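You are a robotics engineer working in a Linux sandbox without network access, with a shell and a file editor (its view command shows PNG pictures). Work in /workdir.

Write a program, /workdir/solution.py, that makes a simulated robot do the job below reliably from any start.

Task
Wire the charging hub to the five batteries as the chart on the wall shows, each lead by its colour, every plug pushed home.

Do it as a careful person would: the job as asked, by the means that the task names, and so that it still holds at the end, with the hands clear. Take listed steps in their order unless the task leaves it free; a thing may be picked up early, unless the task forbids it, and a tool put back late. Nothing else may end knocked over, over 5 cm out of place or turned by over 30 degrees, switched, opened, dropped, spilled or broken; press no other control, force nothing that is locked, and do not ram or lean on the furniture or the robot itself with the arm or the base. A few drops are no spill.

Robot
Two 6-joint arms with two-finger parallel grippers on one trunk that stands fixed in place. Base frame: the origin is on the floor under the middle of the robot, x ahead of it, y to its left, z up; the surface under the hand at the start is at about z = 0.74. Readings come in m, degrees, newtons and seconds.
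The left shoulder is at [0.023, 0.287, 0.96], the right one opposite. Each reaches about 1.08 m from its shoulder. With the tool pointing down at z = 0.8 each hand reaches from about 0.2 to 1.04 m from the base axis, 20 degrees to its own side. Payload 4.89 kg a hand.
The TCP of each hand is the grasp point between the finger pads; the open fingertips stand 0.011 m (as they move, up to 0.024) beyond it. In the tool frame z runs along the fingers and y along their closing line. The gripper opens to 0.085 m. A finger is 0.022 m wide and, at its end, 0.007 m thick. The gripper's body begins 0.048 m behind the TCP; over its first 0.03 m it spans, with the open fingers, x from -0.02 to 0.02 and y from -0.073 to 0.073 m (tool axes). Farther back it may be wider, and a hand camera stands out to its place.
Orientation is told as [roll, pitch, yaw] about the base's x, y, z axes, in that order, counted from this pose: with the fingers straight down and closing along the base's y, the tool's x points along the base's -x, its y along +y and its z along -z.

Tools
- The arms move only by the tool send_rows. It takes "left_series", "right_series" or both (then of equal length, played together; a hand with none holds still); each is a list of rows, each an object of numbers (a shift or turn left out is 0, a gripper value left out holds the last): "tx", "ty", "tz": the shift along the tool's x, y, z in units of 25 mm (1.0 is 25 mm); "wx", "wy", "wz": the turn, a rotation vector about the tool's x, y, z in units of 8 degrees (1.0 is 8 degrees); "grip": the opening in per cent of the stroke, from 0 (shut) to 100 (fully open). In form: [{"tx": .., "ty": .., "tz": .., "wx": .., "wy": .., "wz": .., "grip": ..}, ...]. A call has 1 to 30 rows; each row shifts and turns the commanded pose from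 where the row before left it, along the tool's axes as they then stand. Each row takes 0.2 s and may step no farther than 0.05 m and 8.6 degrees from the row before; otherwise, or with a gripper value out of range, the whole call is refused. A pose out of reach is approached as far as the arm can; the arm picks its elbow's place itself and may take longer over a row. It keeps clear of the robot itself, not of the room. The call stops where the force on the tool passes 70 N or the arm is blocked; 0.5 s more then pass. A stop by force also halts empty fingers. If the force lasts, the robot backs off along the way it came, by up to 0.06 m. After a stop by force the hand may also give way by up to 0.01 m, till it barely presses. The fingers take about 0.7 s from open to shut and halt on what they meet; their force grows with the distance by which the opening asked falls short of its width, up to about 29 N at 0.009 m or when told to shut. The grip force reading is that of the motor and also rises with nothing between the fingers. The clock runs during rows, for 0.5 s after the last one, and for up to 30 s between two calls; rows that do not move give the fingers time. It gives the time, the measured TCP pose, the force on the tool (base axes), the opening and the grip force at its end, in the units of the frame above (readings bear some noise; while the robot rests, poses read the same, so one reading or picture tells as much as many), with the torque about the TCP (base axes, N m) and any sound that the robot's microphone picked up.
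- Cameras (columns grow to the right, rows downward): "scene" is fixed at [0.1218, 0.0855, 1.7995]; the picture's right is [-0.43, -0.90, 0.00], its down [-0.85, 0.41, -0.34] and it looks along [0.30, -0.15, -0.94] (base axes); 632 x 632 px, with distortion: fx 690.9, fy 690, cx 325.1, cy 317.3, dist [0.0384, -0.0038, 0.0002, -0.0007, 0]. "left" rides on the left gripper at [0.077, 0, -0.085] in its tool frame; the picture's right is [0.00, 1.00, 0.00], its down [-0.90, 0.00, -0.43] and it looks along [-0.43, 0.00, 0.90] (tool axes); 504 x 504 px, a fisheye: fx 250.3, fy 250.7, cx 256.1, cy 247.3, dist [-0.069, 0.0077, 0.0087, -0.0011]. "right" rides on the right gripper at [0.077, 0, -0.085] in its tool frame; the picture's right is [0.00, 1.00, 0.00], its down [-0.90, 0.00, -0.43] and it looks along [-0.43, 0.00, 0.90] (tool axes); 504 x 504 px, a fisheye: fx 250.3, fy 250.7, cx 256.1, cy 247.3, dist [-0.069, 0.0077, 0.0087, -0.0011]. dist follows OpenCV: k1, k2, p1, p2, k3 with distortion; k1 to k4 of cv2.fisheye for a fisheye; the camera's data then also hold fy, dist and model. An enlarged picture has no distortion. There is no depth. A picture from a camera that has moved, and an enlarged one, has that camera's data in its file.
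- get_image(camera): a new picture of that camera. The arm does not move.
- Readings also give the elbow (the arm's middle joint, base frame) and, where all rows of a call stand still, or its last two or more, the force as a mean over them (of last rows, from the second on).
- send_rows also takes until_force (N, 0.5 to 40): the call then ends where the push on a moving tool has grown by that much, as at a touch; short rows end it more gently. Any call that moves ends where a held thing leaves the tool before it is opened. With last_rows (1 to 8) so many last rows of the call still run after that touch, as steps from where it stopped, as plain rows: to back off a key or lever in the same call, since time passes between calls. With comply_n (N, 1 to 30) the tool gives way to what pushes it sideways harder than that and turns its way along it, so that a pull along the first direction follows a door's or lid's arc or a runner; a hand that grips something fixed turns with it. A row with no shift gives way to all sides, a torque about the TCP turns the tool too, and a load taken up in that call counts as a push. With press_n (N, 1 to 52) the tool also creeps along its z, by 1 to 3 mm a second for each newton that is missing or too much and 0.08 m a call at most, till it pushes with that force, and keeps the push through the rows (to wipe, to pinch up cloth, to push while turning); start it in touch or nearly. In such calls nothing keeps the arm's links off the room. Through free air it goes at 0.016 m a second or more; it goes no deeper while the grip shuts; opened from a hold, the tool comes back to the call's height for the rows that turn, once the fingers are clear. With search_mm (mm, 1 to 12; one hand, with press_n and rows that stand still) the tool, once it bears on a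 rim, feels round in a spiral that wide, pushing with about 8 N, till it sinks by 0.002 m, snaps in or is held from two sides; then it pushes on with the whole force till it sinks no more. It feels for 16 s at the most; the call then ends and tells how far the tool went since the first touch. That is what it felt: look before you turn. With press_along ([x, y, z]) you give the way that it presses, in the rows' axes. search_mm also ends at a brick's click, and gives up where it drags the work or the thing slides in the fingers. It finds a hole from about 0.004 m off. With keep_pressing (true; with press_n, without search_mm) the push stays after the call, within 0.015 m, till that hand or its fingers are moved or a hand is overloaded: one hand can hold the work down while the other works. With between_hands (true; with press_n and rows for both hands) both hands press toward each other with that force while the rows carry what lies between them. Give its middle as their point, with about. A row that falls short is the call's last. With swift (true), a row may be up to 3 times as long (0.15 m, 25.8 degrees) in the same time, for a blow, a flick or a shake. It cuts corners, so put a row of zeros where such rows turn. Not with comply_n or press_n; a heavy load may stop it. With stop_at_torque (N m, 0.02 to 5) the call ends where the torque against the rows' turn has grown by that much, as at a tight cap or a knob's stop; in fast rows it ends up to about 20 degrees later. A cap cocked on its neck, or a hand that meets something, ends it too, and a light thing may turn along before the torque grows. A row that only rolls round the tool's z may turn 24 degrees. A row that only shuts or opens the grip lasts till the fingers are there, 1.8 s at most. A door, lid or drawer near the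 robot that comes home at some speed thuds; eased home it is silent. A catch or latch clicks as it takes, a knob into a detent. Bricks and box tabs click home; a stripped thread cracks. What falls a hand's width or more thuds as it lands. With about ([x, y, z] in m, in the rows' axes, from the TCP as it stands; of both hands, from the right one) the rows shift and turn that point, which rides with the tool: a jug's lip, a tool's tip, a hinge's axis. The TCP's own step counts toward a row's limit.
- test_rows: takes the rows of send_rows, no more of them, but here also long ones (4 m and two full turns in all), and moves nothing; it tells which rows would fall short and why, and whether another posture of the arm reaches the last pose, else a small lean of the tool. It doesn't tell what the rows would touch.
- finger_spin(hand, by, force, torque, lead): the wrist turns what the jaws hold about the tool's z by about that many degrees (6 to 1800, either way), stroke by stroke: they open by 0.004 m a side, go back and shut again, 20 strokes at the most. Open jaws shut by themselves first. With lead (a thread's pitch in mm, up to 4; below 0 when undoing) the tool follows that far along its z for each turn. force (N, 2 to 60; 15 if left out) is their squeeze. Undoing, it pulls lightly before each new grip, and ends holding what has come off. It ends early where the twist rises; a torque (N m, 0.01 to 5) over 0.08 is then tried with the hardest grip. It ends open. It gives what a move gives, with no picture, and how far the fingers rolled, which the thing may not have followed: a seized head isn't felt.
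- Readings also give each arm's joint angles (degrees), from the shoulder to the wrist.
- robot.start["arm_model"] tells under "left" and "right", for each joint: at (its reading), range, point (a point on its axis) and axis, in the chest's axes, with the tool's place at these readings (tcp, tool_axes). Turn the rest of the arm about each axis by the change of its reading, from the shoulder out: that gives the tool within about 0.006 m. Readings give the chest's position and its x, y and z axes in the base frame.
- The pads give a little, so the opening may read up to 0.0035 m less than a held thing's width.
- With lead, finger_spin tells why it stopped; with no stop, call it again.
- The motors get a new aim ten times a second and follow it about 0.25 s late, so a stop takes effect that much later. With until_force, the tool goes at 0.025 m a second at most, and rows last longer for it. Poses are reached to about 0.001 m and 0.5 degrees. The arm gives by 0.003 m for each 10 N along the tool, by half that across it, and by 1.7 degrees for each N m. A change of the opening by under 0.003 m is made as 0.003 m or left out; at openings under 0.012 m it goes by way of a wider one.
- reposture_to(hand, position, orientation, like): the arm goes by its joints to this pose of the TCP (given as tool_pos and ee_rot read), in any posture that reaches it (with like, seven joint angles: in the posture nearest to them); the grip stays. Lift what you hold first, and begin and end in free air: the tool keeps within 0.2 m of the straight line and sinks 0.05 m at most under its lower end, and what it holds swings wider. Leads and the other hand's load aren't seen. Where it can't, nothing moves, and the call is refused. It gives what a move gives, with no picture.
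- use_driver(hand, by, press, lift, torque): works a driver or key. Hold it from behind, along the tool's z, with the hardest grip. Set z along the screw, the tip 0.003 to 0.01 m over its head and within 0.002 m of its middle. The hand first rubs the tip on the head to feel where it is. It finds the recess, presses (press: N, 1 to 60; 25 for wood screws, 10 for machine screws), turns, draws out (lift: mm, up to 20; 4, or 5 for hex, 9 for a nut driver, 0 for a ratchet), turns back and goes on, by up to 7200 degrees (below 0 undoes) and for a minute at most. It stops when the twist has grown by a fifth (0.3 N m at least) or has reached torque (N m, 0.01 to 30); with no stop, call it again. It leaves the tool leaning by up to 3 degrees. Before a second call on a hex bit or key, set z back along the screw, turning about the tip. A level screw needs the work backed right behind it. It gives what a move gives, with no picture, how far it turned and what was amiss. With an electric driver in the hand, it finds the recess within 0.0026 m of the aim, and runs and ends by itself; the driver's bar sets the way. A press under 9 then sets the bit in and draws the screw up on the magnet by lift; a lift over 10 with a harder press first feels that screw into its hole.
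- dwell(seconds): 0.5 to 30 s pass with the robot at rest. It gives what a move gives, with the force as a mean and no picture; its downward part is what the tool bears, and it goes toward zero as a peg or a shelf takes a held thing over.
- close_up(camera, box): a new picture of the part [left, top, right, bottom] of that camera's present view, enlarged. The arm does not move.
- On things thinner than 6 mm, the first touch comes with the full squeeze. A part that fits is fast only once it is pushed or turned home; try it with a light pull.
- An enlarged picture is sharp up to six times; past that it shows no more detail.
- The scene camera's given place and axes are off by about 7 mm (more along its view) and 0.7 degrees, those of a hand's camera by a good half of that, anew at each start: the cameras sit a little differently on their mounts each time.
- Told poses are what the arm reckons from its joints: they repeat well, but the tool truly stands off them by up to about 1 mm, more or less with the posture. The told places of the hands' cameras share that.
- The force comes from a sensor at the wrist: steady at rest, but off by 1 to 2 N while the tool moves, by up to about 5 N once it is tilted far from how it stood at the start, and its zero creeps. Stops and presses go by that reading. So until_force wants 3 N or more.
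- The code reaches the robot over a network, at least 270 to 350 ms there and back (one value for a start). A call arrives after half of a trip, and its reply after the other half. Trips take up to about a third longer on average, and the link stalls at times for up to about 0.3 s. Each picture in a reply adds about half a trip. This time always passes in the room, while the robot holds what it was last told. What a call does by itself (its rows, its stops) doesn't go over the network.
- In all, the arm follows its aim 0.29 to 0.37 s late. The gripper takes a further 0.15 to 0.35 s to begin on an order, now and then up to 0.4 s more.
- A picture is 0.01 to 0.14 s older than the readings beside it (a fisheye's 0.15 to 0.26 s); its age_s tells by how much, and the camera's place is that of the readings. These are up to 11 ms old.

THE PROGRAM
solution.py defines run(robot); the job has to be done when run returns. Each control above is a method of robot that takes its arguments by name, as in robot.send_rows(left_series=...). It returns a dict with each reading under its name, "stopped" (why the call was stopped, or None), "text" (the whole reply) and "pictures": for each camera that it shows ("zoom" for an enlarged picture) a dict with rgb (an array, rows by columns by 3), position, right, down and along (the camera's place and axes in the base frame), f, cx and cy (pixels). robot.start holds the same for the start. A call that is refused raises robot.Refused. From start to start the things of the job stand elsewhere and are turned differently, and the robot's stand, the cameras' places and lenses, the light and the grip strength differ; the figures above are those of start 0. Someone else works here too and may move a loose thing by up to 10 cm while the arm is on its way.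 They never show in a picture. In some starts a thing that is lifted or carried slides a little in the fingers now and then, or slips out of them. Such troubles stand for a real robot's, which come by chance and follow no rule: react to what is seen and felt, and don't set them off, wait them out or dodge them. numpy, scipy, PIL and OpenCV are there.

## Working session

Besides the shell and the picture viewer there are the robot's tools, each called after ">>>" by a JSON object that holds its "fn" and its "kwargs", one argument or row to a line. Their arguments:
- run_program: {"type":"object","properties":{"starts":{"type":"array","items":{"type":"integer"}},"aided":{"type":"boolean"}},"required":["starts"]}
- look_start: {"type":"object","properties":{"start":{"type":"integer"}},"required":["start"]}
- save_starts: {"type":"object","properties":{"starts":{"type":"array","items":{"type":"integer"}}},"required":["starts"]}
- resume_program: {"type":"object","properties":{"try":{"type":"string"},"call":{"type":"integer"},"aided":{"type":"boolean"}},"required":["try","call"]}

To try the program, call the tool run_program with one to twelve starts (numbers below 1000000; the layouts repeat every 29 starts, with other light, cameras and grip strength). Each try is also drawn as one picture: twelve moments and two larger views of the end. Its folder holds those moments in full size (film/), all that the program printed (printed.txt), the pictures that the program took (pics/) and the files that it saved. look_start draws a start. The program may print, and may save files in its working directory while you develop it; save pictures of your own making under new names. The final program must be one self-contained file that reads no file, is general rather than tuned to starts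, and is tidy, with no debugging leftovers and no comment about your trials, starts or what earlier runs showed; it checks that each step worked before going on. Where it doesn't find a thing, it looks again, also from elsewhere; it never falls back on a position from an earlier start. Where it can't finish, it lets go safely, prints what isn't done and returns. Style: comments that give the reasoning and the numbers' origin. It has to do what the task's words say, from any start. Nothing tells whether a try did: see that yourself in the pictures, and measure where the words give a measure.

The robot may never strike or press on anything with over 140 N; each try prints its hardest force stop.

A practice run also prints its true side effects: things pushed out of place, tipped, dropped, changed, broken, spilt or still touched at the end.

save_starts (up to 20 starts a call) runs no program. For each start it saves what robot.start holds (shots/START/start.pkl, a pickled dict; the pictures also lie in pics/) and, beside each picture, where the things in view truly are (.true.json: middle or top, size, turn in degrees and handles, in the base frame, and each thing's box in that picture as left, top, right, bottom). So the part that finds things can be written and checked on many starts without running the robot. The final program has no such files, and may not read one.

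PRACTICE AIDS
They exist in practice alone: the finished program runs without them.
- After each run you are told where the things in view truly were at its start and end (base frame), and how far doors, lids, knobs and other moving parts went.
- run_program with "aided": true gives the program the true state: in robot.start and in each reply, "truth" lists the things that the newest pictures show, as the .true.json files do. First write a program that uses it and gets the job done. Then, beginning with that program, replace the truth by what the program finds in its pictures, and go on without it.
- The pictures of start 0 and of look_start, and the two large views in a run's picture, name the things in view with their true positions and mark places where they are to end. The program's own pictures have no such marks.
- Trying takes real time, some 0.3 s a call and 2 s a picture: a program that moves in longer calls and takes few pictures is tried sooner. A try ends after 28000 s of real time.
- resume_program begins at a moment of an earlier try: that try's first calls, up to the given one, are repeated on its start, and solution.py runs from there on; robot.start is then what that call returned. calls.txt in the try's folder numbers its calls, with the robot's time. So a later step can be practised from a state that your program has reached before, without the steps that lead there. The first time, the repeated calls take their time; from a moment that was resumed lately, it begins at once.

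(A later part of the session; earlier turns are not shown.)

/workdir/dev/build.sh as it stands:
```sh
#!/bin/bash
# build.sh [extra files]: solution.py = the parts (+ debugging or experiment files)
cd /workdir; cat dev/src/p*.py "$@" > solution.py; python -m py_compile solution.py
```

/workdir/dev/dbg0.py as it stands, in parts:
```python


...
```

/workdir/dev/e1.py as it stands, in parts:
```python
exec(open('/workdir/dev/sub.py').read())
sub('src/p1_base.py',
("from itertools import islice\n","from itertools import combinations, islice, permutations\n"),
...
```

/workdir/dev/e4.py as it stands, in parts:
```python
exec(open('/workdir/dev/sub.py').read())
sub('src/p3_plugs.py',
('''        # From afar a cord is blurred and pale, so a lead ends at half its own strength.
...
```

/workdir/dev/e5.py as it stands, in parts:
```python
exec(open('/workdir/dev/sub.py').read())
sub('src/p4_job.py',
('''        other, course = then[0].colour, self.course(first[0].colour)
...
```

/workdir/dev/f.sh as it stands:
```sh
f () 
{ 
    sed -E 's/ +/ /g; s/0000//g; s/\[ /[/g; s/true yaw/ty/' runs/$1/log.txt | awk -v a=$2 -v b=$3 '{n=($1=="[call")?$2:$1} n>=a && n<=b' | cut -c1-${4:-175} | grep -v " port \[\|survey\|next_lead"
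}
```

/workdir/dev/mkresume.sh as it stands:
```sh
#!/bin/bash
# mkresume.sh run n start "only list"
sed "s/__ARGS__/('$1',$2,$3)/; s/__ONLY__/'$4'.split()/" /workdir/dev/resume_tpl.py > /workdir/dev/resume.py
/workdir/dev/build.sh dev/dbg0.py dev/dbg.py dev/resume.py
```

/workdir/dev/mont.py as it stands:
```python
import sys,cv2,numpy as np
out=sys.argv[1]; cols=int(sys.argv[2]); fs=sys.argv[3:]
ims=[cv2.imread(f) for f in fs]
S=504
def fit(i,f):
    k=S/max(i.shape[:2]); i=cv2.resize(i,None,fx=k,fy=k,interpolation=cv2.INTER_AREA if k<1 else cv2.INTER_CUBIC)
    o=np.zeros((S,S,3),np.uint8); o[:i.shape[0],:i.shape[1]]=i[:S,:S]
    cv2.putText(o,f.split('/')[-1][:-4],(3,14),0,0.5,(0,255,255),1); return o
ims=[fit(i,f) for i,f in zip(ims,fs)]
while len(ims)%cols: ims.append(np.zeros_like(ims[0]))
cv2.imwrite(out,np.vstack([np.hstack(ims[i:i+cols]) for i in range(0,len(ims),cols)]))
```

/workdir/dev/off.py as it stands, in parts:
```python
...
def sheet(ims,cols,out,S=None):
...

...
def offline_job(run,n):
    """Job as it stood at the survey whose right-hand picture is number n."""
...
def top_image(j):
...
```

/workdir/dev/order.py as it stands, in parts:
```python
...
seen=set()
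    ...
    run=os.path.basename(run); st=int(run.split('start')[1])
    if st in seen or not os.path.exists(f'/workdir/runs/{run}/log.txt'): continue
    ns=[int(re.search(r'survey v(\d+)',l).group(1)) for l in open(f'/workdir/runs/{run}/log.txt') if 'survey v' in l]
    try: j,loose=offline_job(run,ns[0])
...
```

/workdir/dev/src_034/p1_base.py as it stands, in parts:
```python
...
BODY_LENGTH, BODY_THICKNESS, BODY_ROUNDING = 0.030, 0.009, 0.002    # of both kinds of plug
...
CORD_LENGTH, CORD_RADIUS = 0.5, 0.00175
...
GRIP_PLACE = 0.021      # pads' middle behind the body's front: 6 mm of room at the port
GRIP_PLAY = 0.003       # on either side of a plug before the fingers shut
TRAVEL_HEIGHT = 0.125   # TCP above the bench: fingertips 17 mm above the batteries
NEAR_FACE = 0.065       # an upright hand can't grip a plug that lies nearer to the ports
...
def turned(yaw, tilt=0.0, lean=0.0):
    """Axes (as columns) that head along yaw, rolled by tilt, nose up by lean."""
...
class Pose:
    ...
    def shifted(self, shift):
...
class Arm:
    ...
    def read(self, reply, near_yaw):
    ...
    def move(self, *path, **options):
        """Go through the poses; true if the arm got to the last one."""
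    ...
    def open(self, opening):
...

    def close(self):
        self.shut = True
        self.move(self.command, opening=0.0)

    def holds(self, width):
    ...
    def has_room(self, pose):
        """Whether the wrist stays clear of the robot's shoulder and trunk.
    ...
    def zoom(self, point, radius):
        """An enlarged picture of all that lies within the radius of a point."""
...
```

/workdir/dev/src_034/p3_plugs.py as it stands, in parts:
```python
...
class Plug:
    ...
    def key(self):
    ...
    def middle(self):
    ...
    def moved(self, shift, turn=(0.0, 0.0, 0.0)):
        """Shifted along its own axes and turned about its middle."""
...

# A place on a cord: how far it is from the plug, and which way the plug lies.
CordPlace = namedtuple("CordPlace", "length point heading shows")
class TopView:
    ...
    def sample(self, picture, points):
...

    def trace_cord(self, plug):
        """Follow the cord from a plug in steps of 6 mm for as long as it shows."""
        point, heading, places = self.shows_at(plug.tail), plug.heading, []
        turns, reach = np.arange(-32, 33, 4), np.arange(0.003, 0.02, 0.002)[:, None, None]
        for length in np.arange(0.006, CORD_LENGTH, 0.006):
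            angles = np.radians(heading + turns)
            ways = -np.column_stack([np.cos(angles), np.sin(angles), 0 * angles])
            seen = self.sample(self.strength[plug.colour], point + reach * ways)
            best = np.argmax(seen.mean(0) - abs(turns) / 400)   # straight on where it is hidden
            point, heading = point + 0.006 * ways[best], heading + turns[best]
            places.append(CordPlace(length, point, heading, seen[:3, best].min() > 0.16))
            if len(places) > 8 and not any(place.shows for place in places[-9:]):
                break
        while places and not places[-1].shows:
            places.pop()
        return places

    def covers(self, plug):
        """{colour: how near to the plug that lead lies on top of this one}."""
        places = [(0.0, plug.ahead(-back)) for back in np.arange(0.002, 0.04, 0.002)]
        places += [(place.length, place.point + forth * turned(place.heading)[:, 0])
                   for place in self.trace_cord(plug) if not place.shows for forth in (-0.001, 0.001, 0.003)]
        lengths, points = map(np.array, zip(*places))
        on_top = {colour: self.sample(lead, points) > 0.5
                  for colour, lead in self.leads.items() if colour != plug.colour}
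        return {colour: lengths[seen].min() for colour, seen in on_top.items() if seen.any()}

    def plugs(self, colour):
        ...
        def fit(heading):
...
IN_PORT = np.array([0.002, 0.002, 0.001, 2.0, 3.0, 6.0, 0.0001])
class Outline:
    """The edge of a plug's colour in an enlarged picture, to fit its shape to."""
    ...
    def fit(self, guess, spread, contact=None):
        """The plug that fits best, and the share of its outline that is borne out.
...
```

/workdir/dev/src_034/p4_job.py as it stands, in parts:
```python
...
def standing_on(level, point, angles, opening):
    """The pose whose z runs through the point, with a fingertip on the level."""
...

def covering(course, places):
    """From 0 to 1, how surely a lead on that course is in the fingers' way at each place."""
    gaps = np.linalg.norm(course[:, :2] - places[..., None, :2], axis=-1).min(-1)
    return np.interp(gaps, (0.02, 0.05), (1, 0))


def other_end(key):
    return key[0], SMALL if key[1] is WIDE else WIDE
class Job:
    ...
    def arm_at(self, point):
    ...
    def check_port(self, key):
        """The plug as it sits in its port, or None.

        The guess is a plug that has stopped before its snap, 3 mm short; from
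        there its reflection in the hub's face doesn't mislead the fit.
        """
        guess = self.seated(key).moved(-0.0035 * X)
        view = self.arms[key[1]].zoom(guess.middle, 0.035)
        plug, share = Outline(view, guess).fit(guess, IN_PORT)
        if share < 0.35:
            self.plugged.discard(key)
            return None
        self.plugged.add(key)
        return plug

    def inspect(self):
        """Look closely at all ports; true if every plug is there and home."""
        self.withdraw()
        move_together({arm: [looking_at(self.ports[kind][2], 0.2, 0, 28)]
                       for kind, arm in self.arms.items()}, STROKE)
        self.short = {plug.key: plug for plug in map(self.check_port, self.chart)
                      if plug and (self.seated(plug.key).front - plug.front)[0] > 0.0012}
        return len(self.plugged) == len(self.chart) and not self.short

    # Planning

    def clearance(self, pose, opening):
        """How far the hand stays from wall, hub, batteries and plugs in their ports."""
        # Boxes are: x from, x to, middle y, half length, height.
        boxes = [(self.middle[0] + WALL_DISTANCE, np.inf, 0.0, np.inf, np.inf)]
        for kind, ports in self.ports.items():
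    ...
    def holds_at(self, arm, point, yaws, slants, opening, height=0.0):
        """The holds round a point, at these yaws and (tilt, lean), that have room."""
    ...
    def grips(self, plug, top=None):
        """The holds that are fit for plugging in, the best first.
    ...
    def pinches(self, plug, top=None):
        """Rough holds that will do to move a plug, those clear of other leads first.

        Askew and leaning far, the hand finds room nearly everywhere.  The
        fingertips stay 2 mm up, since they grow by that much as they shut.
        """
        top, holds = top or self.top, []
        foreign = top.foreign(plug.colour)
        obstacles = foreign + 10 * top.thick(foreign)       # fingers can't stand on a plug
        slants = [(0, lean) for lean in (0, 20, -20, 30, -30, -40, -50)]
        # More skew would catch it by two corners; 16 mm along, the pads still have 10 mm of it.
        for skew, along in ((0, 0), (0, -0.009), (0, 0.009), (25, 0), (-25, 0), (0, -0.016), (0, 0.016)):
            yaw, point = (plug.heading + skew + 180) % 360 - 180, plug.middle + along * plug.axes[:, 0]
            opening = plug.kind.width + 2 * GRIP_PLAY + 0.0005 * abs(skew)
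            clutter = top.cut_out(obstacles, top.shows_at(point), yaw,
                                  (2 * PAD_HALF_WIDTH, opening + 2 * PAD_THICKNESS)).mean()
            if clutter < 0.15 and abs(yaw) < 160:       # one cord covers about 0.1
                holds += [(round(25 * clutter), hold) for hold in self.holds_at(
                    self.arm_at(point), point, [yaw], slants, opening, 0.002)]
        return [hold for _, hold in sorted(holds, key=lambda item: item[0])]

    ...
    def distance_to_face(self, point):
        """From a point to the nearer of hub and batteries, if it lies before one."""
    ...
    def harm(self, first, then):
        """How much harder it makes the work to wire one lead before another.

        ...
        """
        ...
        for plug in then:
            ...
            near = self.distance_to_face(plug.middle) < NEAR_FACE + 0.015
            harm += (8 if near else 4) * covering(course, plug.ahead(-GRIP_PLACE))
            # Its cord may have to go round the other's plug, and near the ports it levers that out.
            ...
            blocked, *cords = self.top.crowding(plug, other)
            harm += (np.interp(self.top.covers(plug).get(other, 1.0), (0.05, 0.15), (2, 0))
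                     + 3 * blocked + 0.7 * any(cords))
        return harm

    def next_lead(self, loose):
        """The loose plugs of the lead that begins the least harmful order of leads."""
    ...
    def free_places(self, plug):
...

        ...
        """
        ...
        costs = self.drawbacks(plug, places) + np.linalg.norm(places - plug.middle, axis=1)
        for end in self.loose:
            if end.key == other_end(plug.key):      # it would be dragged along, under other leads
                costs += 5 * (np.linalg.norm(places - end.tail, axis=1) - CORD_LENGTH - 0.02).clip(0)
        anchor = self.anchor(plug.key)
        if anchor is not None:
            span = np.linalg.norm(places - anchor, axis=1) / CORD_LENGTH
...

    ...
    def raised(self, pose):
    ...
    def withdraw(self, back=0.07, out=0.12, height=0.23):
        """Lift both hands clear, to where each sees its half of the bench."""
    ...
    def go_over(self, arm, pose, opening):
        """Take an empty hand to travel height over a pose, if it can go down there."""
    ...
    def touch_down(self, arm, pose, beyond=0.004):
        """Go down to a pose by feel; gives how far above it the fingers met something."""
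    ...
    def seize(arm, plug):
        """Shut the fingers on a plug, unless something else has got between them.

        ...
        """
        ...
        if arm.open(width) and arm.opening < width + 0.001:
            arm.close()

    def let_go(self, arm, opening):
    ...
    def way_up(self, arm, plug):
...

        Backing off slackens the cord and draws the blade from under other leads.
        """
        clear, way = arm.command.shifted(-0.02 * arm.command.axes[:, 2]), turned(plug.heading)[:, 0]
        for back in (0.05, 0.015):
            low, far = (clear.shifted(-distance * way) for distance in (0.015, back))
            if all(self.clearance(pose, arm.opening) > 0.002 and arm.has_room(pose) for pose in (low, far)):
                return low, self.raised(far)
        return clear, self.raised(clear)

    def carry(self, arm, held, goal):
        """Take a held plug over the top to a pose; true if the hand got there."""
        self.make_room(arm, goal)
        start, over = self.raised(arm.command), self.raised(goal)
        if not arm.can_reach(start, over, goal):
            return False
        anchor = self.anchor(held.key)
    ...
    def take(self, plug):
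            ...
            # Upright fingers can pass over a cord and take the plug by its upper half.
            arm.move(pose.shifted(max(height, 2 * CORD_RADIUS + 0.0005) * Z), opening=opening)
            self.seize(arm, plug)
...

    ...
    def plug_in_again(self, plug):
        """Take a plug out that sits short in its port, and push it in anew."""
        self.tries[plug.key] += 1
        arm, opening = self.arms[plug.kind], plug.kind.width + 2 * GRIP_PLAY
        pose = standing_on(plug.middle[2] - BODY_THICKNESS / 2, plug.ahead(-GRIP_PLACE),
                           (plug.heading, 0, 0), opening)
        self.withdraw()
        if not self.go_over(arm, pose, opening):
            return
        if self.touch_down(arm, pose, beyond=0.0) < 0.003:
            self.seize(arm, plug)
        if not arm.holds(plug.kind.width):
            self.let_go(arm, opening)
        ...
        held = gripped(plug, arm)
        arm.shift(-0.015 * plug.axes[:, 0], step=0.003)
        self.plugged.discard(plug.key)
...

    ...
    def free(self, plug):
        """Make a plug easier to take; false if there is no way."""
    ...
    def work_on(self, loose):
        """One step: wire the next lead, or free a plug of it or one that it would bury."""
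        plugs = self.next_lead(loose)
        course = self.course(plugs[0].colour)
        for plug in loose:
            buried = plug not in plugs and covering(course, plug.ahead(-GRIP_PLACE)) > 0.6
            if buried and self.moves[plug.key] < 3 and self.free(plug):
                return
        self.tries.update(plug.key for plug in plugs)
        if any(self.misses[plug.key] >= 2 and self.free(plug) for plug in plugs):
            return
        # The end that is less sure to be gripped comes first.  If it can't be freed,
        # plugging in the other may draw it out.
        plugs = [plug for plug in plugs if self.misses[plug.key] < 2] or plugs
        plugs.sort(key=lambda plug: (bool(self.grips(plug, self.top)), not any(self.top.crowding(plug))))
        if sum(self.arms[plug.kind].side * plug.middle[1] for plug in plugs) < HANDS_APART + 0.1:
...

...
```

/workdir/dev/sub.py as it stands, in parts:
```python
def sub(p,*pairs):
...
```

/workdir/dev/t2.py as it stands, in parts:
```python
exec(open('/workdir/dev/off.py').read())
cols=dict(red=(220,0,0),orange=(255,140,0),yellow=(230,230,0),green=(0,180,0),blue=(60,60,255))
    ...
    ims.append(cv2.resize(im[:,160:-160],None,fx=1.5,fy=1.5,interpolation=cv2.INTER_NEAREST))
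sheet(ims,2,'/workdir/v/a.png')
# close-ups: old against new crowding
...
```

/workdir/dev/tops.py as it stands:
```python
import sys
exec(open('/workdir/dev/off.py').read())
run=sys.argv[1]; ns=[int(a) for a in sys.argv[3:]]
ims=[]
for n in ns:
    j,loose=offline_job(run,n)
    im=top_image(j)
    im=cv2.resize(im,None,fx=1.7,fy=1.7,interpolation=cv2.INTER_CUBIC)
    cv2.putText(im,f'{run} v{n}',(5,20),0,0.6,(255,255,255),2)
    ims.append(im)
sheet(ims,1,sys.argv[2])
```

```bash
cd /workdir; . dev/f.sh; f 034_start23 283 322 165 | grep -v "wide"; python dev/tops.py 034_start23 v/b.png 39 45 89; ls runs/034_start5/v16[67]*jpg; python dev/mont.py v/a.png 3 runs/034_start5/v16[67]*.jpg $(ls runs/034_start23/v07[4-9]*.jpg runs/034_start23/v08*check*.jpg | sed -n '1p;$p')
```

```text
 284 504.4 plug_in -> True
 284 504.4 inspect
 292 508.9 fit v072_check_port <blue small [428. -152.1 775.3] a[-1.3 -0.3 0.8]> 0.8300 moved [4.3 -0.3 0.2] err [1. 0.9 -0.7] ty 0. tilt 90 (0.7710, 0.7810)
 293 508.9 fit v073_check_port <green small [427.2 -207.8 775.2] a[-0.6 1.8 0.5]> 0.7800 moved [4.1 0.2 0. ] err [0.2 1.2 -0.8] ty 0. tilt 90 (0.7710, 0.7810)
 294 508.9 fit v074_check_port <red small [426.6 -263.9 775.3] a[-0.7 0.3 0. ]> 0.8800 moved [4.2 0. 0. ] err [-0.4 1.1 -0.7] ty 0. tilt 90 (0.7710, 0.7810)
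 295 508.9 fit v075_check_port <orange small [425.9 -320.1 775.2] a[-0.6 -1.8 0.2]> 0.8000 moved [4.1 -0.1 -0.1] err [-1.1 0.9 -0.8] ty 0. tilt 90 (0.7710, 0.7810)
 296 508.9 fit v076_check_port <yellow small [424.3 -369. 773.7] a[-29.2 0. -4.7]> 0.3900 moved [1.2 -0.2 -2.9] err [-0.4 -0. -1.2] ty -28. tilt 94 (0.7680, 0.7810)
 296 508.9 inspect -> False
 296 508.9 plug_in_again <yellow small [424.3 -369. 773.7] a[-29.2 0. -4.7]>
 301 524.9 touch_down -> 0.0137 right <[419.1 -366.1 793.2] [-29.2 0. 0. ]>
 303 527.5 plug_in_again -> None
 303 527.5 inspect
 311 531.5 fit v082_check_port <blue small [428. -152. 775.4] a[-1.7 -0.7 1.4]> 0.8300 moved [4.4 -0.3 0.5] err [1.1 1. -0.6] ty 0. tilt 90 (0.7710, 0.7810)
 312 531.5 fit v083_check_port <green small [427.2 -207.8 775.3] a[-0.7 1.8 0.6]> 0.7800 moved [4.1 0.2 0.1] err [0.2 1.2 -0.7] ty 0. tilt 90 (0.7710, 0.7810)
 313 531.5 fit v084_check_port <red small [426.7 -263.9 775.3] a[-0.7 0.3 0. ]> 0.8800 moved [4.3 0.1 0. ] err [-0.3 1.2 -0.7] ty 0. tilt 90 (0.7710, 0.7810)
 314 531.5 fit v085_check_port <orange small [426. -320.1 775.2] a[-0.6 -1.8 0.3]> 0.8000 moved [4.2 -0.1 -0. ] err [-1. 0.9 -0.8] ty 0. tilt 90 (0.7710, 0.7810)
 315 531.5 fit v086_check_port <yellow small [423.9 -373. 774.5] a[-10.9 4.1 -11.9]> 0.1300 moved [2.1 0.3 -3.9] err [-1. -4.6 -0.1] ty -28. tilt 94 (0.7680, 0.7810)
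 315 531.5 inspect -> False
 319 541.0 fit v089_check_port <yellow small [422.2 -374.4 775.7] a[4.2 1.3 0.6]> 0.1500 moved [0.9 2.8 0.5] err [-2.8 -6.5 0.7] ty -28. tilt 94 (0.7680, 0.7810)
 319 541.0 pick_up (<yellow small [437. -368. 746.] a[-27. 0. -0.]>)
 319 541.0 pick_up -> ()
 322 541.0 fit v092_check_port <yellow small [422.1 -374.3 775.5] a[3. 1.1 0.3]> 0.1500 moved [0.9 2.6 0.3] err [-2.9 -6.4 0.5] ty -28. tilt 94 (0.7680, 0.7810)
 322 541.0 move_aside <yellow small [437.1 -368.1 746. ] a[-27. 0. -0.]>
 322 541.0 move_aside -> False
 322 541.0 drag_out <yellow small [437.1 -368.1 746. ] a[-27. 0. -0.]>
runs/034_start5/v166_check_port.jpg
runs/034_start5/v167_check_port.jpg
```

View /workdir/v/b.png

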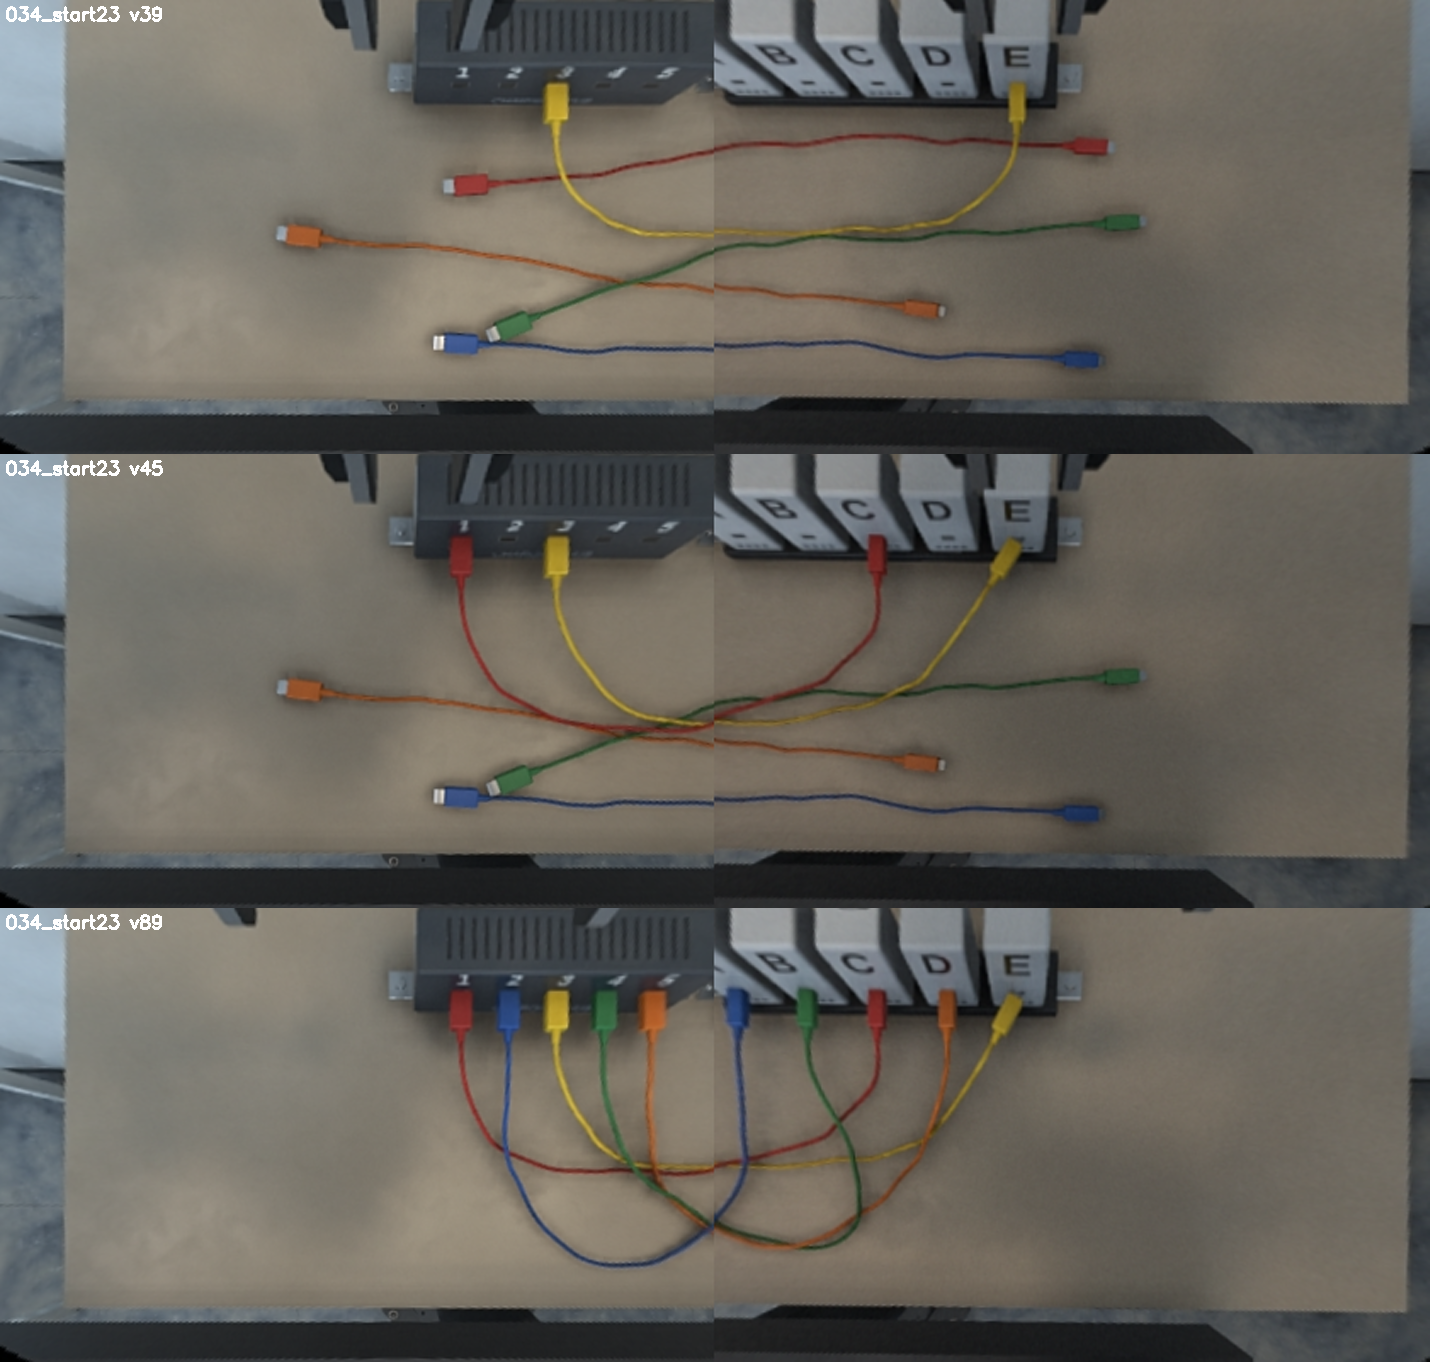

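```bash
cd /workdir/dev; cat > /tmp/ed.py <<'E'
exec(open('/workdir/dev/sub.py').read())
sub('src/p1_base.py',
('''    def close(self):
        self.shut = True
        self.move(self.command, opening=0.0)
''','''    def close(self, opening=0.0):
        self.shut = True
        self.move(self.command, opening=opening)
'''))
sub('src/p3_plugs.py',
('''# A place on a cord:''','''def covering(course, places):
    """From 0 to 1, how surely a lead on that course is in the fingers' way at each place."""
    gaps = np.linalg.norm(course[:, :2] - places[..., None, :2], axis=-1).min(-1)
    return np.interp(gaps, (0.02, 0.05), (1, 0))


# A place on a cord:'''),
('''    def trace_cord(self, plug):''','''    @lru_cache(maxsize=16)
    def trace_cord(self, plug):'''),
('''    def covers(self, plug):
        """{colour: how near to the plug that lead lies on top of this one}."""
''','''    def covered_at(self, plug, others):
        """How near to the plug the lead of the other plugs lies on top of this one.

        Where two cords meet, their colours blend into a third; so the other
        lead counts only where its own trace comes by.
        """
'''),
('''        on_top = {colour: self.sample(lead, points) > 0.5
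                  for colour, lead in self.leads.items() if colour != plug.colour}
        return {colour: lengths[seen].min() for colour, seen in on_top.items() if seen.any()}
''','''        course = np.array([other.middle for other in others]
                          + [place.point for other in others for place in self.trace_cord(other)])
        on_top = self.sample(self.leads[others[0].colour], points) * covering(course, points) > 0.5
        return lengths[on_top].min(initial=np.inf)
'''))
sub('src/p4_job.py',
('''def covering(course, places):
    """From 0 to 1, how surely a lead on that course is in the fingers' way at each place."""
    gaps = np.linalg.norm(course[:, :2] - places[..., None, :2], axis=-1).min(-1)
    return np.interp(gaps, (0.02, 0.05), (1, 0))


''',''),
('''        The guess is a plug that has stopped before its snap, 3 mm short; from
        there its reflection in the hub's face doesn't mislead the fit.
        """
        guess = self.seated(key).moved(-0.0035 * X)
        view = self.arms[key[1]].zoom(guess.middle, 0.035)
        plug, share = Outline(view, guess).fit(guess, IN_PORT)
        if share < 0.35:
''','''        The guess is a plug that has stopped before its snap, 3 mm short; from
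        there its reflection in the hub's face doesn't mislead the fit.  If that
        fits badly, another lead may have levered the plug askew.
        """
        straight = self.seated(key).moved(-0.0035 * X)
        view = self.arms[key[1]].zoom(straight.middle, 0.035)
        fits = []
        for twist in (0, 14, -14, 28, -28):
            guess = replace(straight, axes=turned(straight.heading + twist))
            fits.append(Outline(view, guess).fit(guess, IN_PORT))
            if fits[-1][1] > 0.6:
                break
        plug, share = max(fits, key=lambda fit: fit[1])
        if share < 0.35:
'''),
('''        self.short = {plug.key: plug for plug in map(self.check_port, self.chart)
                      if plug and (self.seated(plug.key).front - plug.front)[0] > 0.0012}
        return len(self.plugged) == len(self.chart) and not self.short
''','''        self.short = {plug.key: plug for plug in map(self.check_port, self.chart)
                      if plug and not self.is_home(plug)}
        return len(self.plugged) == len(self.chart) and not self.short

    def is_home(self, plug):
        """Whether it sits deep and straight, within twice what a picture can tell."""
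        seated = self.seated(plug.key)
        return ((seated.front - plug.front)[0] < 0.0012
                and abs(plug.heading - seated.heading) < 4.5 and abs(plug.pitch) < 8)
'''),
('''        Askew and leaning far, the hand finds room nearly everywhere.  The
        fingertips stay 2 mm up, since they grow by that much as they shut.
''','''        Askew and leaning far, the hand finds room nearly everywhere.  The
        fingertips stay 2 mm up, since they grow by that much as they shut, or
        else high enough to pass over a cord.
'''),
('''                holds += [(round(25 * clutter), hold) for hold in self.holds_at(
                    self.arm_at(point), point, [yaw], slants, opening, 0.002)]
''','''                height = OVER_CORD if clutter > 0.02 else 0.002
                holds += [(round(25 * clutter), hold) for hold in self.holds_at(
                    self.arm_at(point), point, [yaw], slants, opening, height)]
'''),
('''max(height, 2 * CORD_RADIUS + 0.0005) * Z''','''max(height, OVER_CORD) * Z'''),
('''harm += (8 if near else 4) * covering''','''harm += (5 if near else 2) * covering'''),
('''            harm += (np.interp(self.top.covers(plug).get(other, 1.0), (0.05, 0.15), (2, 0))
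                     + 3 * blocked + 0.7 * any(cords))
''','''            covered_at = self.top.covered_at(plug, then)
            harm += (np.interp(covered_at, (0.05, 0.15, CORD_LENGTH, 1), (2.5, 0.6, 0.6, 0))
                     + 3 * blocked + 0.7 * any(cords))
'''),
('''        for end in self.loose:
            if end.key == other_end(plug.key):      # it would be dragged along, under other leads
                costs += 5 * (np.linalg.norm(places - end.tail, axis=1) - CORD_LENGTH - 0.02).clip(0)
''','''        for end in self.loose:
            if end.key == other_end(plug.key):      # neither loop the cord nor drag that end along
                span = np.linalg.norm(places - end.tail, axis=1) / CORD_LENGTH
                costs += 2 * (0.86 - span).clip(0) + 2.5 * (span - 1.04).clip(0)
'''),
('''        Backing off slackens the cord and draws the blade from under other leads.
        """
        clear, way = arm.command.shifted(-0.02 * arm.command.axes[:, 2]), turned(plug.heading)[:, 0]
        for back in (0.05, 0.015):
            low, far = (clear.shifted(-distance * way) for distance in (0.015, back))
            if all(self.clearance(pose, arm.opening) > 0.002 and arm.has_room(pose) for pose in (low, far)):
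                return low, self.raised(far)
        return clear, self.raised(clear)
''','''        Backing off slackens the cord and draws the blade from under other leads.
        Lifted right under plugs that sit in their ports, the cord would lever them
        out; so it is first drawn away to where their cords have come down.
        """
        clear, way = arm.command.shifted(-0.02 * arm.command.axes[:, 2]), turned(plug.heading)[:, 0]
        others_in = any(colour != plug.colour for colour, _ in self.plugged)
        lack = others_in * max(0.0, 0.12 - (self.middle - plug.middle)[0])
        for out, back in product((lack, lack / 2, 0.0), (0.05, 0.015)):
            near, low, far = (clear.shifted(-distance * way - shift * X)
                              for distance, shift in ((0.015, 0), (0.015, out), (back, out)))
            if all(self.clearance(pose, arm.opening) > 0.002 and arm.has_room(pose)
                   for pose in (near, low, far)):
                return near, low, self.raised(far)
        return clear, clear, self.raised(clear)
'''),
('''                    arm.close()
                    if arm.opening < 2 * CORD_RADIUS + 0.001 and''','''                    arm.close(2 * CORD_RADIUS - 0.0006)     # the full squeeze would crush it
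                    if arm.opening < 2 * CORD_RADIUS + 0.001 and'''),
('''        """Take a plug out that sits short in its port, and push it in anew."""
        self.tries[plug.key] += 1
        arm, opening = self.arms[plug.kind], plug.kind.width + 2 * GRIP_PLAY
        pose = standing_on(plug.middle[2] - BODY_THICKNESS / 2, plug.ahead(-GRIP_PLACE),
                           (plug.heading, 0, 0), opening)
        self.withdraw()
        if not self.go_over(arm, pose, opening):
            return
        if self.touch_down(arm, pose, beyond=0.0) < 0.003:
            self.seize(arm, plug)
''','''        """Take a plug out that sits short or askew in its port, and push it in anew."""
        self.tries[plug.key] += 1
        arm, seated = self.arms[plug.kind], self.seated(plug.key)
        ahead, left, _ = seated.axes.T
        opening = plug.kind.width + 2 * GRIP_PLAY + BODY_LENGTH * abs(plug.axes[:, 0] @ left)
        place = plug.ahead(-GRIP_PLACE)
        pose = standing_on(place[2] - BODY_THICKNESS / 2, place, (seated.heading, 0, 0), opening)
        self.withdraw()
        if not self.go_over(arm, pose, opening):
            return
        if self.touch_down(arm, pose, beyond=0.0) < 0.003:
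            # Shut on the port's axis, the fingers set the plug straight.
            arm.shift((seated.front - place) @ left * left, step=0.002)
            plug = replace(plug, axes=turned(seated.heading, plug.roll, plug.pitch))
            self.seize(arm, plug)
'''),
('''        arm.shift(-0.015 * plug.axes[:, 0], step=0.003)''','''        arm.shift(-0.015 * ahead, step=0.003)'''),
('''        """One step: wire the next lead, or free a plug of it or one that it would bury."""
        plugs = self.next_lead(loose)
        course = self.course(plugs[0].colour)
        for plug in loose:
            buried = plug not in plugs and covering(course, plug.ahead(-GRIP_PLACE)) > 0.6
            if buried and self.moves[plug.key] < 3 and self.free(plug):
                return
        self.tries.update(plug.key for plug in plugs)
        if any(self.misses[plug.key] >= 2 and self.free(plug) for plug in plugs):
            return
        # The end that is less sure to be gripped comes first.  If it can't be freed,
        # plugging in the other may draw it out.
        plugs = [plug for plug in plugs if self.misses[plug.key] < 2] or plugs
''','''        """One step: wire the next lead, or free a plug of it or one that it would trap."""
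        plugs = self.next_lead(loose)
        course = self.course(plugs[0].colour)
        stuck = [plug for plug in loose if self.misses[plug.key] >= 2 or not self.grips(plug)]
        for plug in loose:
            # Behind wired leads there is hardly room to free a plug that is stuck near the ports.
            trapped = (covering(course, plug.ahead(-GRIP_PLACE)) > 0.6
                       or plug in stuck and self.distance_to_face(plug.middle) < NEAR_FACE)
            if trapped and plug not in plugs and self.moves[plug.key] < 4 and self.free(plug):
                return
        self.tries.update(plug.key for plug in plugs)
        if any(plug in stuck and self.free(plug) for plug in plugs):
            return
        # The end that is less sure to be gripped comes first.  If it can't be freed,
        # plugging in the other may draw it out.
        plugs = [plug for plug in plugs if plug not in stuck] or plugs
'''))
sub('src/p1_base.py',
('''TRAVEL_HEIGHT =''','''OVER_CORD = 0.004       # fingertips this high above the bench pass over a cord
TRAVEL_HEIGHT ='''))
E
python /tmp/ed.py; cd ..; python dev/order.py; cat > /tmp/a.py <<'E'
import re,glob,numpy as np
rows=[]
for f in glob.glob('/workdir/runs/03[2-4]*/log.txt'):
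    ins=False
    for l in open(f):
        if re.search(r'inspect$',l): ins=True
        if 'inspect ->' in l: ins=False
        m=re.search(r'check_port <(\w+) (\w+) .*a\[([^\]]*)\]> ([\d.]+) moved \[([^\]]*)\].*true yaw ([-\d.]+) tilt (\d+)',l)
        if ins and m:
            a=list(map(float,m.group(3).split())); mv=list(map(float,m.group(5).split()))
            rows.append((a[0],a[2],float(m.group(4)),mv[0],float(m.group(6)),int(m.group(7))))
r=np.array(rows); ok=(abs(r[:,4])<2)&(abs(r[:,5]-90)<3)
print(len(r),ok.sum()); print(np.percentile(r[ok],[0,1,50,99,100],axis=0)); print(r[~ok])
E
python /tmp/a.py
```

```text
034_start9 ygrob 9.9  | nogrip ['rS', 'yW'] 0.8
034_start8 yrgob 12.8 y>oS(-128):0.9 | nogrip ['yW', 'yS'] 0.8
034_start7 rgyob 20.5 r>oS(-126):0.5 y>oS(-126):1.0 | nogrip ['rW', 'yS'] 0.3
034_start5 rygob 12.6 r>gW(-149):1.0 | nogrip ['rW', 'yS'] 0.8
034_start27 yrgob 5.8  | nogrip ['rS', 'yS', 'bS'] 0.4
034_start26 rygbo 5.1  | nogrip ['rW'] 0.7
034_start23 rygob 8.2  | nogrip ['rW', 'bS'] 0.6
034_start20 gyrob 6.3  | nogrip [] 0.7
034_start15 ryobg 4.5  | nogrip [] 0.3
034_start13 yrbog 3.0 y>rS(-131):1.0 | nogrip [] 0.4
034_start10 yrobg 6.4  | nogrip ['gS'] 0.3
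034_start1 gyrbo 9.6 y>rS(-97):1.0 | nogrip ['yW'] 0.4
033_start6 rygob 2.9  | nogrip [] 0.4
033_start4 yrbgo 29.5 y>bW(-57):1.0 y>gS(-111):0.3 r>gW(-63):0.5 | nogrip ['rS', 'yW', 'gW'] 0.4
033_start3 yrgob 17.4 y>gS(-58):1.0 | nogrip ['rS', 'bS'] 0.4
033_start24 gyrob 21.1 g>oS(-125):0.7 y>rS(-41):0.3 y>oS(-125):1.0 r>oS(-125):1.0 | nogrip ['rS', 'yW'] 0.4
033_start21 yrogb 8.1  | nogrip ['rS', 'gS'] 0.7
033_start2 ygrob 11.2  | nogrip ['rS'] 0.4
033_start18 ybrog 12.6 y>gS(-108):0.8 | nogrip ['rS'] 0.3
033_start11 rgybo 14.0 r>yW(-92):0.6 y>bS(-130):0.5 | nogrip ['rW', 'rS'] 0.5
033_start0 ygrob 6.6  | nogrip [] 0.4
032_start19 goyrb 20.1 g>oS(-104):0.8 o>rS(-130):1.0 y>rS(-130):0.8 | nogrip ['gS'] 0.4
032_start12 ygbro 15.5 y>bW(-84):0.5 | nogrip ['yS'] 0.4
030_start28 gyrob 11.7 y>rS(-107):1.0 | nogrip ['gS'] 0.6
030_start25 yrgbo 9.1 y>bS(-134):0.5 | nogrip [] 0.6
030_start22 ybogr 8.7 y>oS(-129):1.0 | nogrip ['yW'] 0.6
030_start17 gyrbo 12.0 y>rS(-48):0.3 | nogrip ['oW'] 0.6
030_start16 ygrbo 10.0  | nogrip ['yS'] 0.7
030_start14 yrgob 6.9 y>rS(-120):1.0 | nogrip ['yW'] 0.4
300 287
[[-2.5    -1.7     0.56   -0.6    -1.     88.    ]
 [-1.728  -1.028   0.5886  3.586  -0.14   88.    ]
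 [-0.2     0.9     0.86    4.2     0.     90.    ]
 [ 0.928   5.042   0.9128  4.6     1.     92.    ]
 [ 1.2     5.6     0.97    4.6     1.     92.    ]]
[[-6.30e+00 -1.50e+00  8.20e-01  3.10e+00 -6.00e+00  8.90e+01]
 [-9.30e+00  8.00e-01  8.40e-01  2.60e+00 -1.00e+01  9.00e+01]
 [-2.92e+01 -4.70e+00  3.90e-01  1.20e+00 -2.80e+01  9.40e+01]
 [-1.09e+01 -1.19e+01  1.30e-01  2.10e+00 -2.80e+01  9.40e+01]
 [-8.00e-01  1.80e+00  8.40e-01  4.00e+00  0.00e+00  9.30e+01]
 [-2.00e-01 -5.00e-01  8.80e-01  4.50e+00 -1.80e+02  8.90e+01]
 [-2.20e+00 -5.00e-01  8.30e-01  4.40e+00 -2.00e+00  9.00e+01]
 [ 3.10e+00  2.20e+00  8.90e-01  3.80e+00  3.00e+00  9.00e+01]
 [ 3.60e+00  1.80e+00  8.50e-01  3.70e+00  3.00e+00  9.00e+01]
 [-8.10e+00 -8.00e-01  8.00e-01  2.10e+00 -8.00e+00  8.90e+01]
 [-9.00e-01  1.20e+00  8.40e-01  4.20e+00 -1.80e+02  9.00e+01]
 [ 8.00e-01  2.80e+00  8.00e-01  3.20e+00  1.00e+00  9.40e+01]
 [-3.00e-01 -3.00e-01  8.80e-01  4.10e+00 -1.80e+02  9.00e+01]]
```

```bash
cd /workdir; cat > /tmp/t.py <<'E'
exec(open('/workdir/dev/off.py').read())
import re
ims=[]
for run in sys.argv[1:]:
    n=[int(re.search(r'survey v(\d+)',l).group(1)) for l in open(f'/workdir/runs/{run}/log.txt') if 'survey v' in l][0]
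    j,loose=offline_job(run,n); ims.append(top_image(j)); cv2.putText(ims[-1],run,(5,20),0,0.5,(255,255,255),1)
    leads={p.colour:[e for e in loose if e.colour==p.colour] for p in loose}
    print(run,[(a[0]+'<'+b[0],round(float(min(j.top.covered_at(p,leads[b]) for p in leads[a])),2)) for a,b in permutations(leads,2) if min(j.top.covered_at(p,leads[b]) for p in leads[a])<1])
    for a in leads: print('  ',a[0],' '.join(f'{b[0]}{j.harm(leads[a],leads[b]):.1f}' for b in leads if b!=a))
sheet(ims,2,'/workdir/v/a.png')
E
python /tmp/t.py 030_start22 033_start4 034_start7 033_start24 032_start19 034_start5
```

```text
030_start22 [('r<o', 0.15), ('r<g', 0.23), ('y<b', 0.18)]
   r o2.1 y3.7 g1.2 b5.8
   o r0.9 y3.4 g0.0 b6.9
   y r0.0 o2.2 g0.0 b3.2
   g r1.0 o0.6 y3.9 b3.4
   b r0.9 o0.5 y8.8 g0.0
033_start4 [('g<y', 0.25), ('g<b', 0.16), ('b<y', 0.07), ('b<g', 0.12)]
   r o0.0 y3.7 g5.5 b1.3
   o r3.4 y2.8 g2.0 b1.3
   y r2.8 o0.0 g7.5 b6.3
   g r3.9 o0.4 y8.2 b7.6
   b r3.7 o0.3 y6.7 g5.3
034_start7 []
   r o1.9 y6.2 g3.2 b0.0
   o r5.1 y8.8 g3.2 b0.0
   y r7.1 o2.9 g9.4 b0.0
   g r4.0 o1.3 y4.9 b0.1
   b r6.2 o1.2 y5.6 g4.3
033_start24 [('r<y', 0.1), ('g<y', 0.19)]
   r o2.2 y11.1 g3.5 b0.0
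   o r9.9 y3.1 g2.8 b0.0
   y r5.1 o2.2 g7.0 b0.0
   g r3.9 o2.8 y4.7 b0.1
   b r3.8 o0.5 y4.9 g1.4
032_start19 [('o<y', 0.22), ('o<g', 0.14)]
   r o5.5 y6.6 g5.9 b0.0
   o r3.0 y4.0 g10.8 b0.0
   y r2.1 o6.2 g4.4 b0.0
   g r1.5 o6.3 y3.2 b0.1
   b r1.3 o3.9 y9.2 g4.4
034_start5 [('y<r', 0.1)]
   r o0.7 y4.7 g3.9 b0.0
   o r5.1 y8.8 g2.0 b0.0
   y r7.4 o0.7 g2.0 b0.0
   g r4.0 o0.4 y4.2 b0.1
   b r8.9 o0.3 y5.6 g3.0
```

View /workdir/v/a.png

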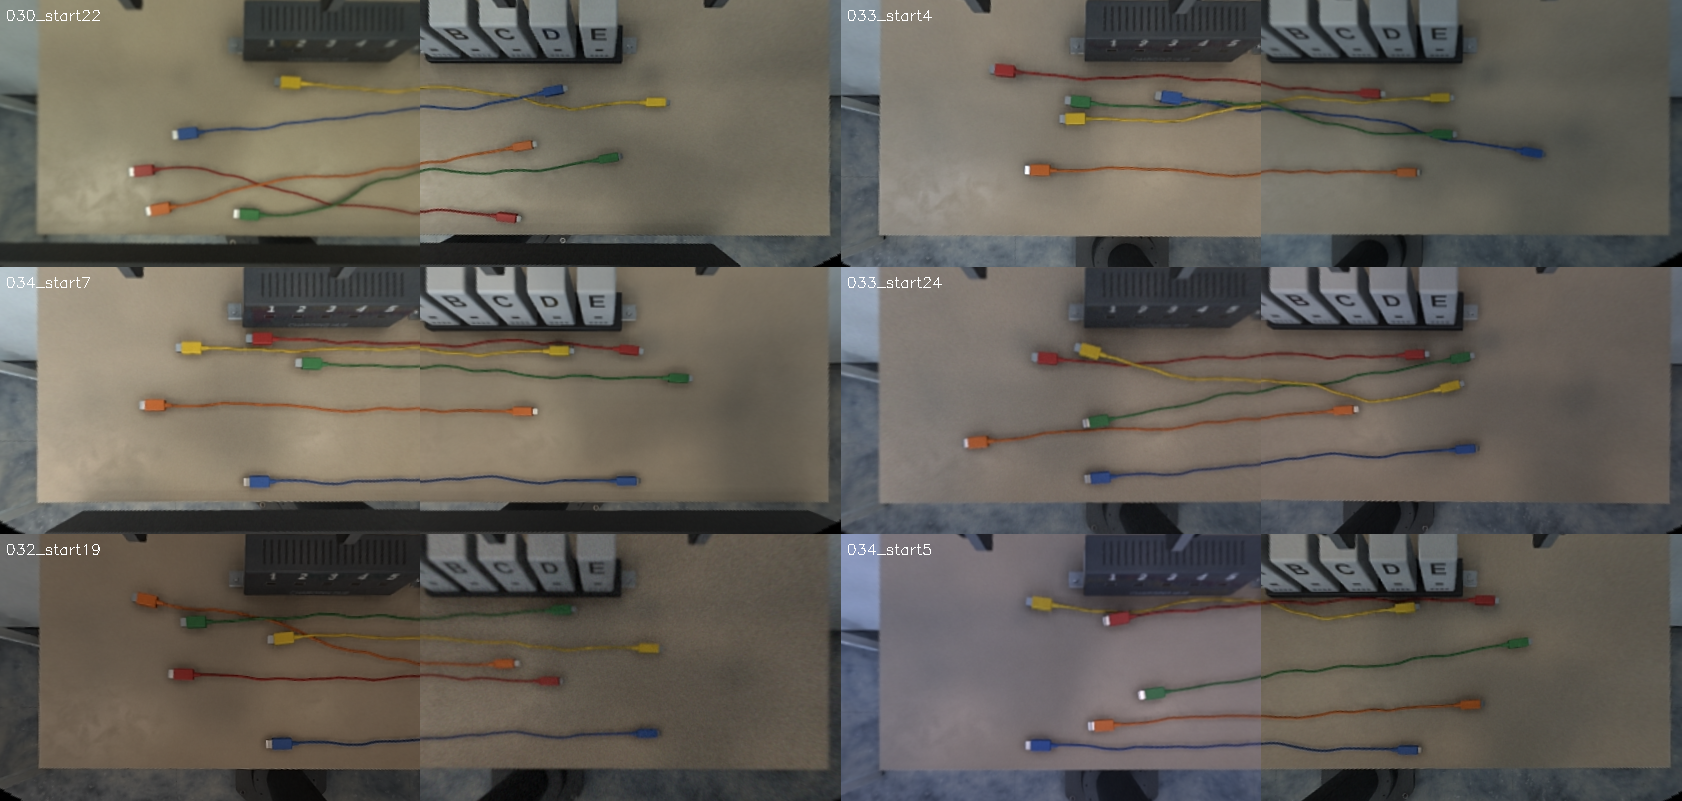

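```bash
cd /workdir; dev/mkresume.sh 034_start23 62 23 ""
```

```text
(no output)
```

>>> {"fn": "resume_program", "kwargs": {
  "try": "034_start23",
  "call": 284,
  "aided": true
}}

```text
start 23: the program ran to its end; ended at 622 s after 80 calls; force stops 0; side effects: none; picture: runs/039_start23/film.png
truly, at the start (base frame, m): red lead middle [0.413, -0.169, 0.742]; red wide plug middle [0.422, 0.105, 0.744], turned -2.0 degrees; red small plug middle [0.404, -0.442, 0.744], turned 178.0 degrees; blue lead middle [0.222, -0.16, 0.742]; blue wide plug middle [0.23, 0.114, 0.744], turned -3.0 degrees; blue small plug middle [0.215, -0.433, 0.744], turned 178.0 degrees; yellow lead middle [0.371, -0.038, 0.742]; yellow wide plug middle [0.392, 0.236, 0.744], turned -4.0 degrees; yellow small plug middle [0.35, -0.31, 0.744], turned 176.0 degrees; green lead middle [0.313, -0.196, 0.743]; green wide plug middle [0.247, 0.066, 0.745], turned 29.0 degrees; green small plug middle [0.337, -0.468, 0.744], turned -176.0 degrees; orange lead middle [0.291, -0.02, 0.742]; orange wide plug middle [0.324, 0.252, 0.744], turned -7.0 degrees; orange small plug middle [0.259, -0.291, 0.744], turned 173.0 degrees
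truly, at the end (base frame, m): red lead middle [0.33, -0.067, 0.751]; red wide plug middle [0.426, 0.121, 0.776], turned -90.0 degrees; red small plug middle [0.425, -0.265, 0.776], turned -90.0 degrees; blue lead middle [0.293, -0.034, 0.755]; blue wide plug middle [0.427, 0.083, 0.776], turned -90.0 degrees; blue small plug middle [0.425, -0.153, 0.776], turned -90.0 degrees; yellow lead middle [0.341, -0.167, 0.753]; yellow wide plug middle [0.426, 0.045, 0.776], turned -90.0 degrees; yellow small plug middle [0.425, -0.377, 0.775], turned -90.0 degrees; green lead middle [0.299, -0.132, 0.755]; green wide plug middle [0.427, 0.007, 0.776], turned -90.0 degrees; green small plug middle [0.425, -0.209, 0.776], turned -90.0 degrees; orange lead middle [0.3, -0.169, 0.754]; orange wide plug middle [0.426, -0.031, 0.776], turned -90.0 degrees; orange small plug middle [0.425, -0.321, 0.776], turned -90.0 degrees
home 10 steps 2 drags 0 tows 0 putdowns 0 asides 0 snaps 1 pops 1 failedmoves 0 real 1156
```

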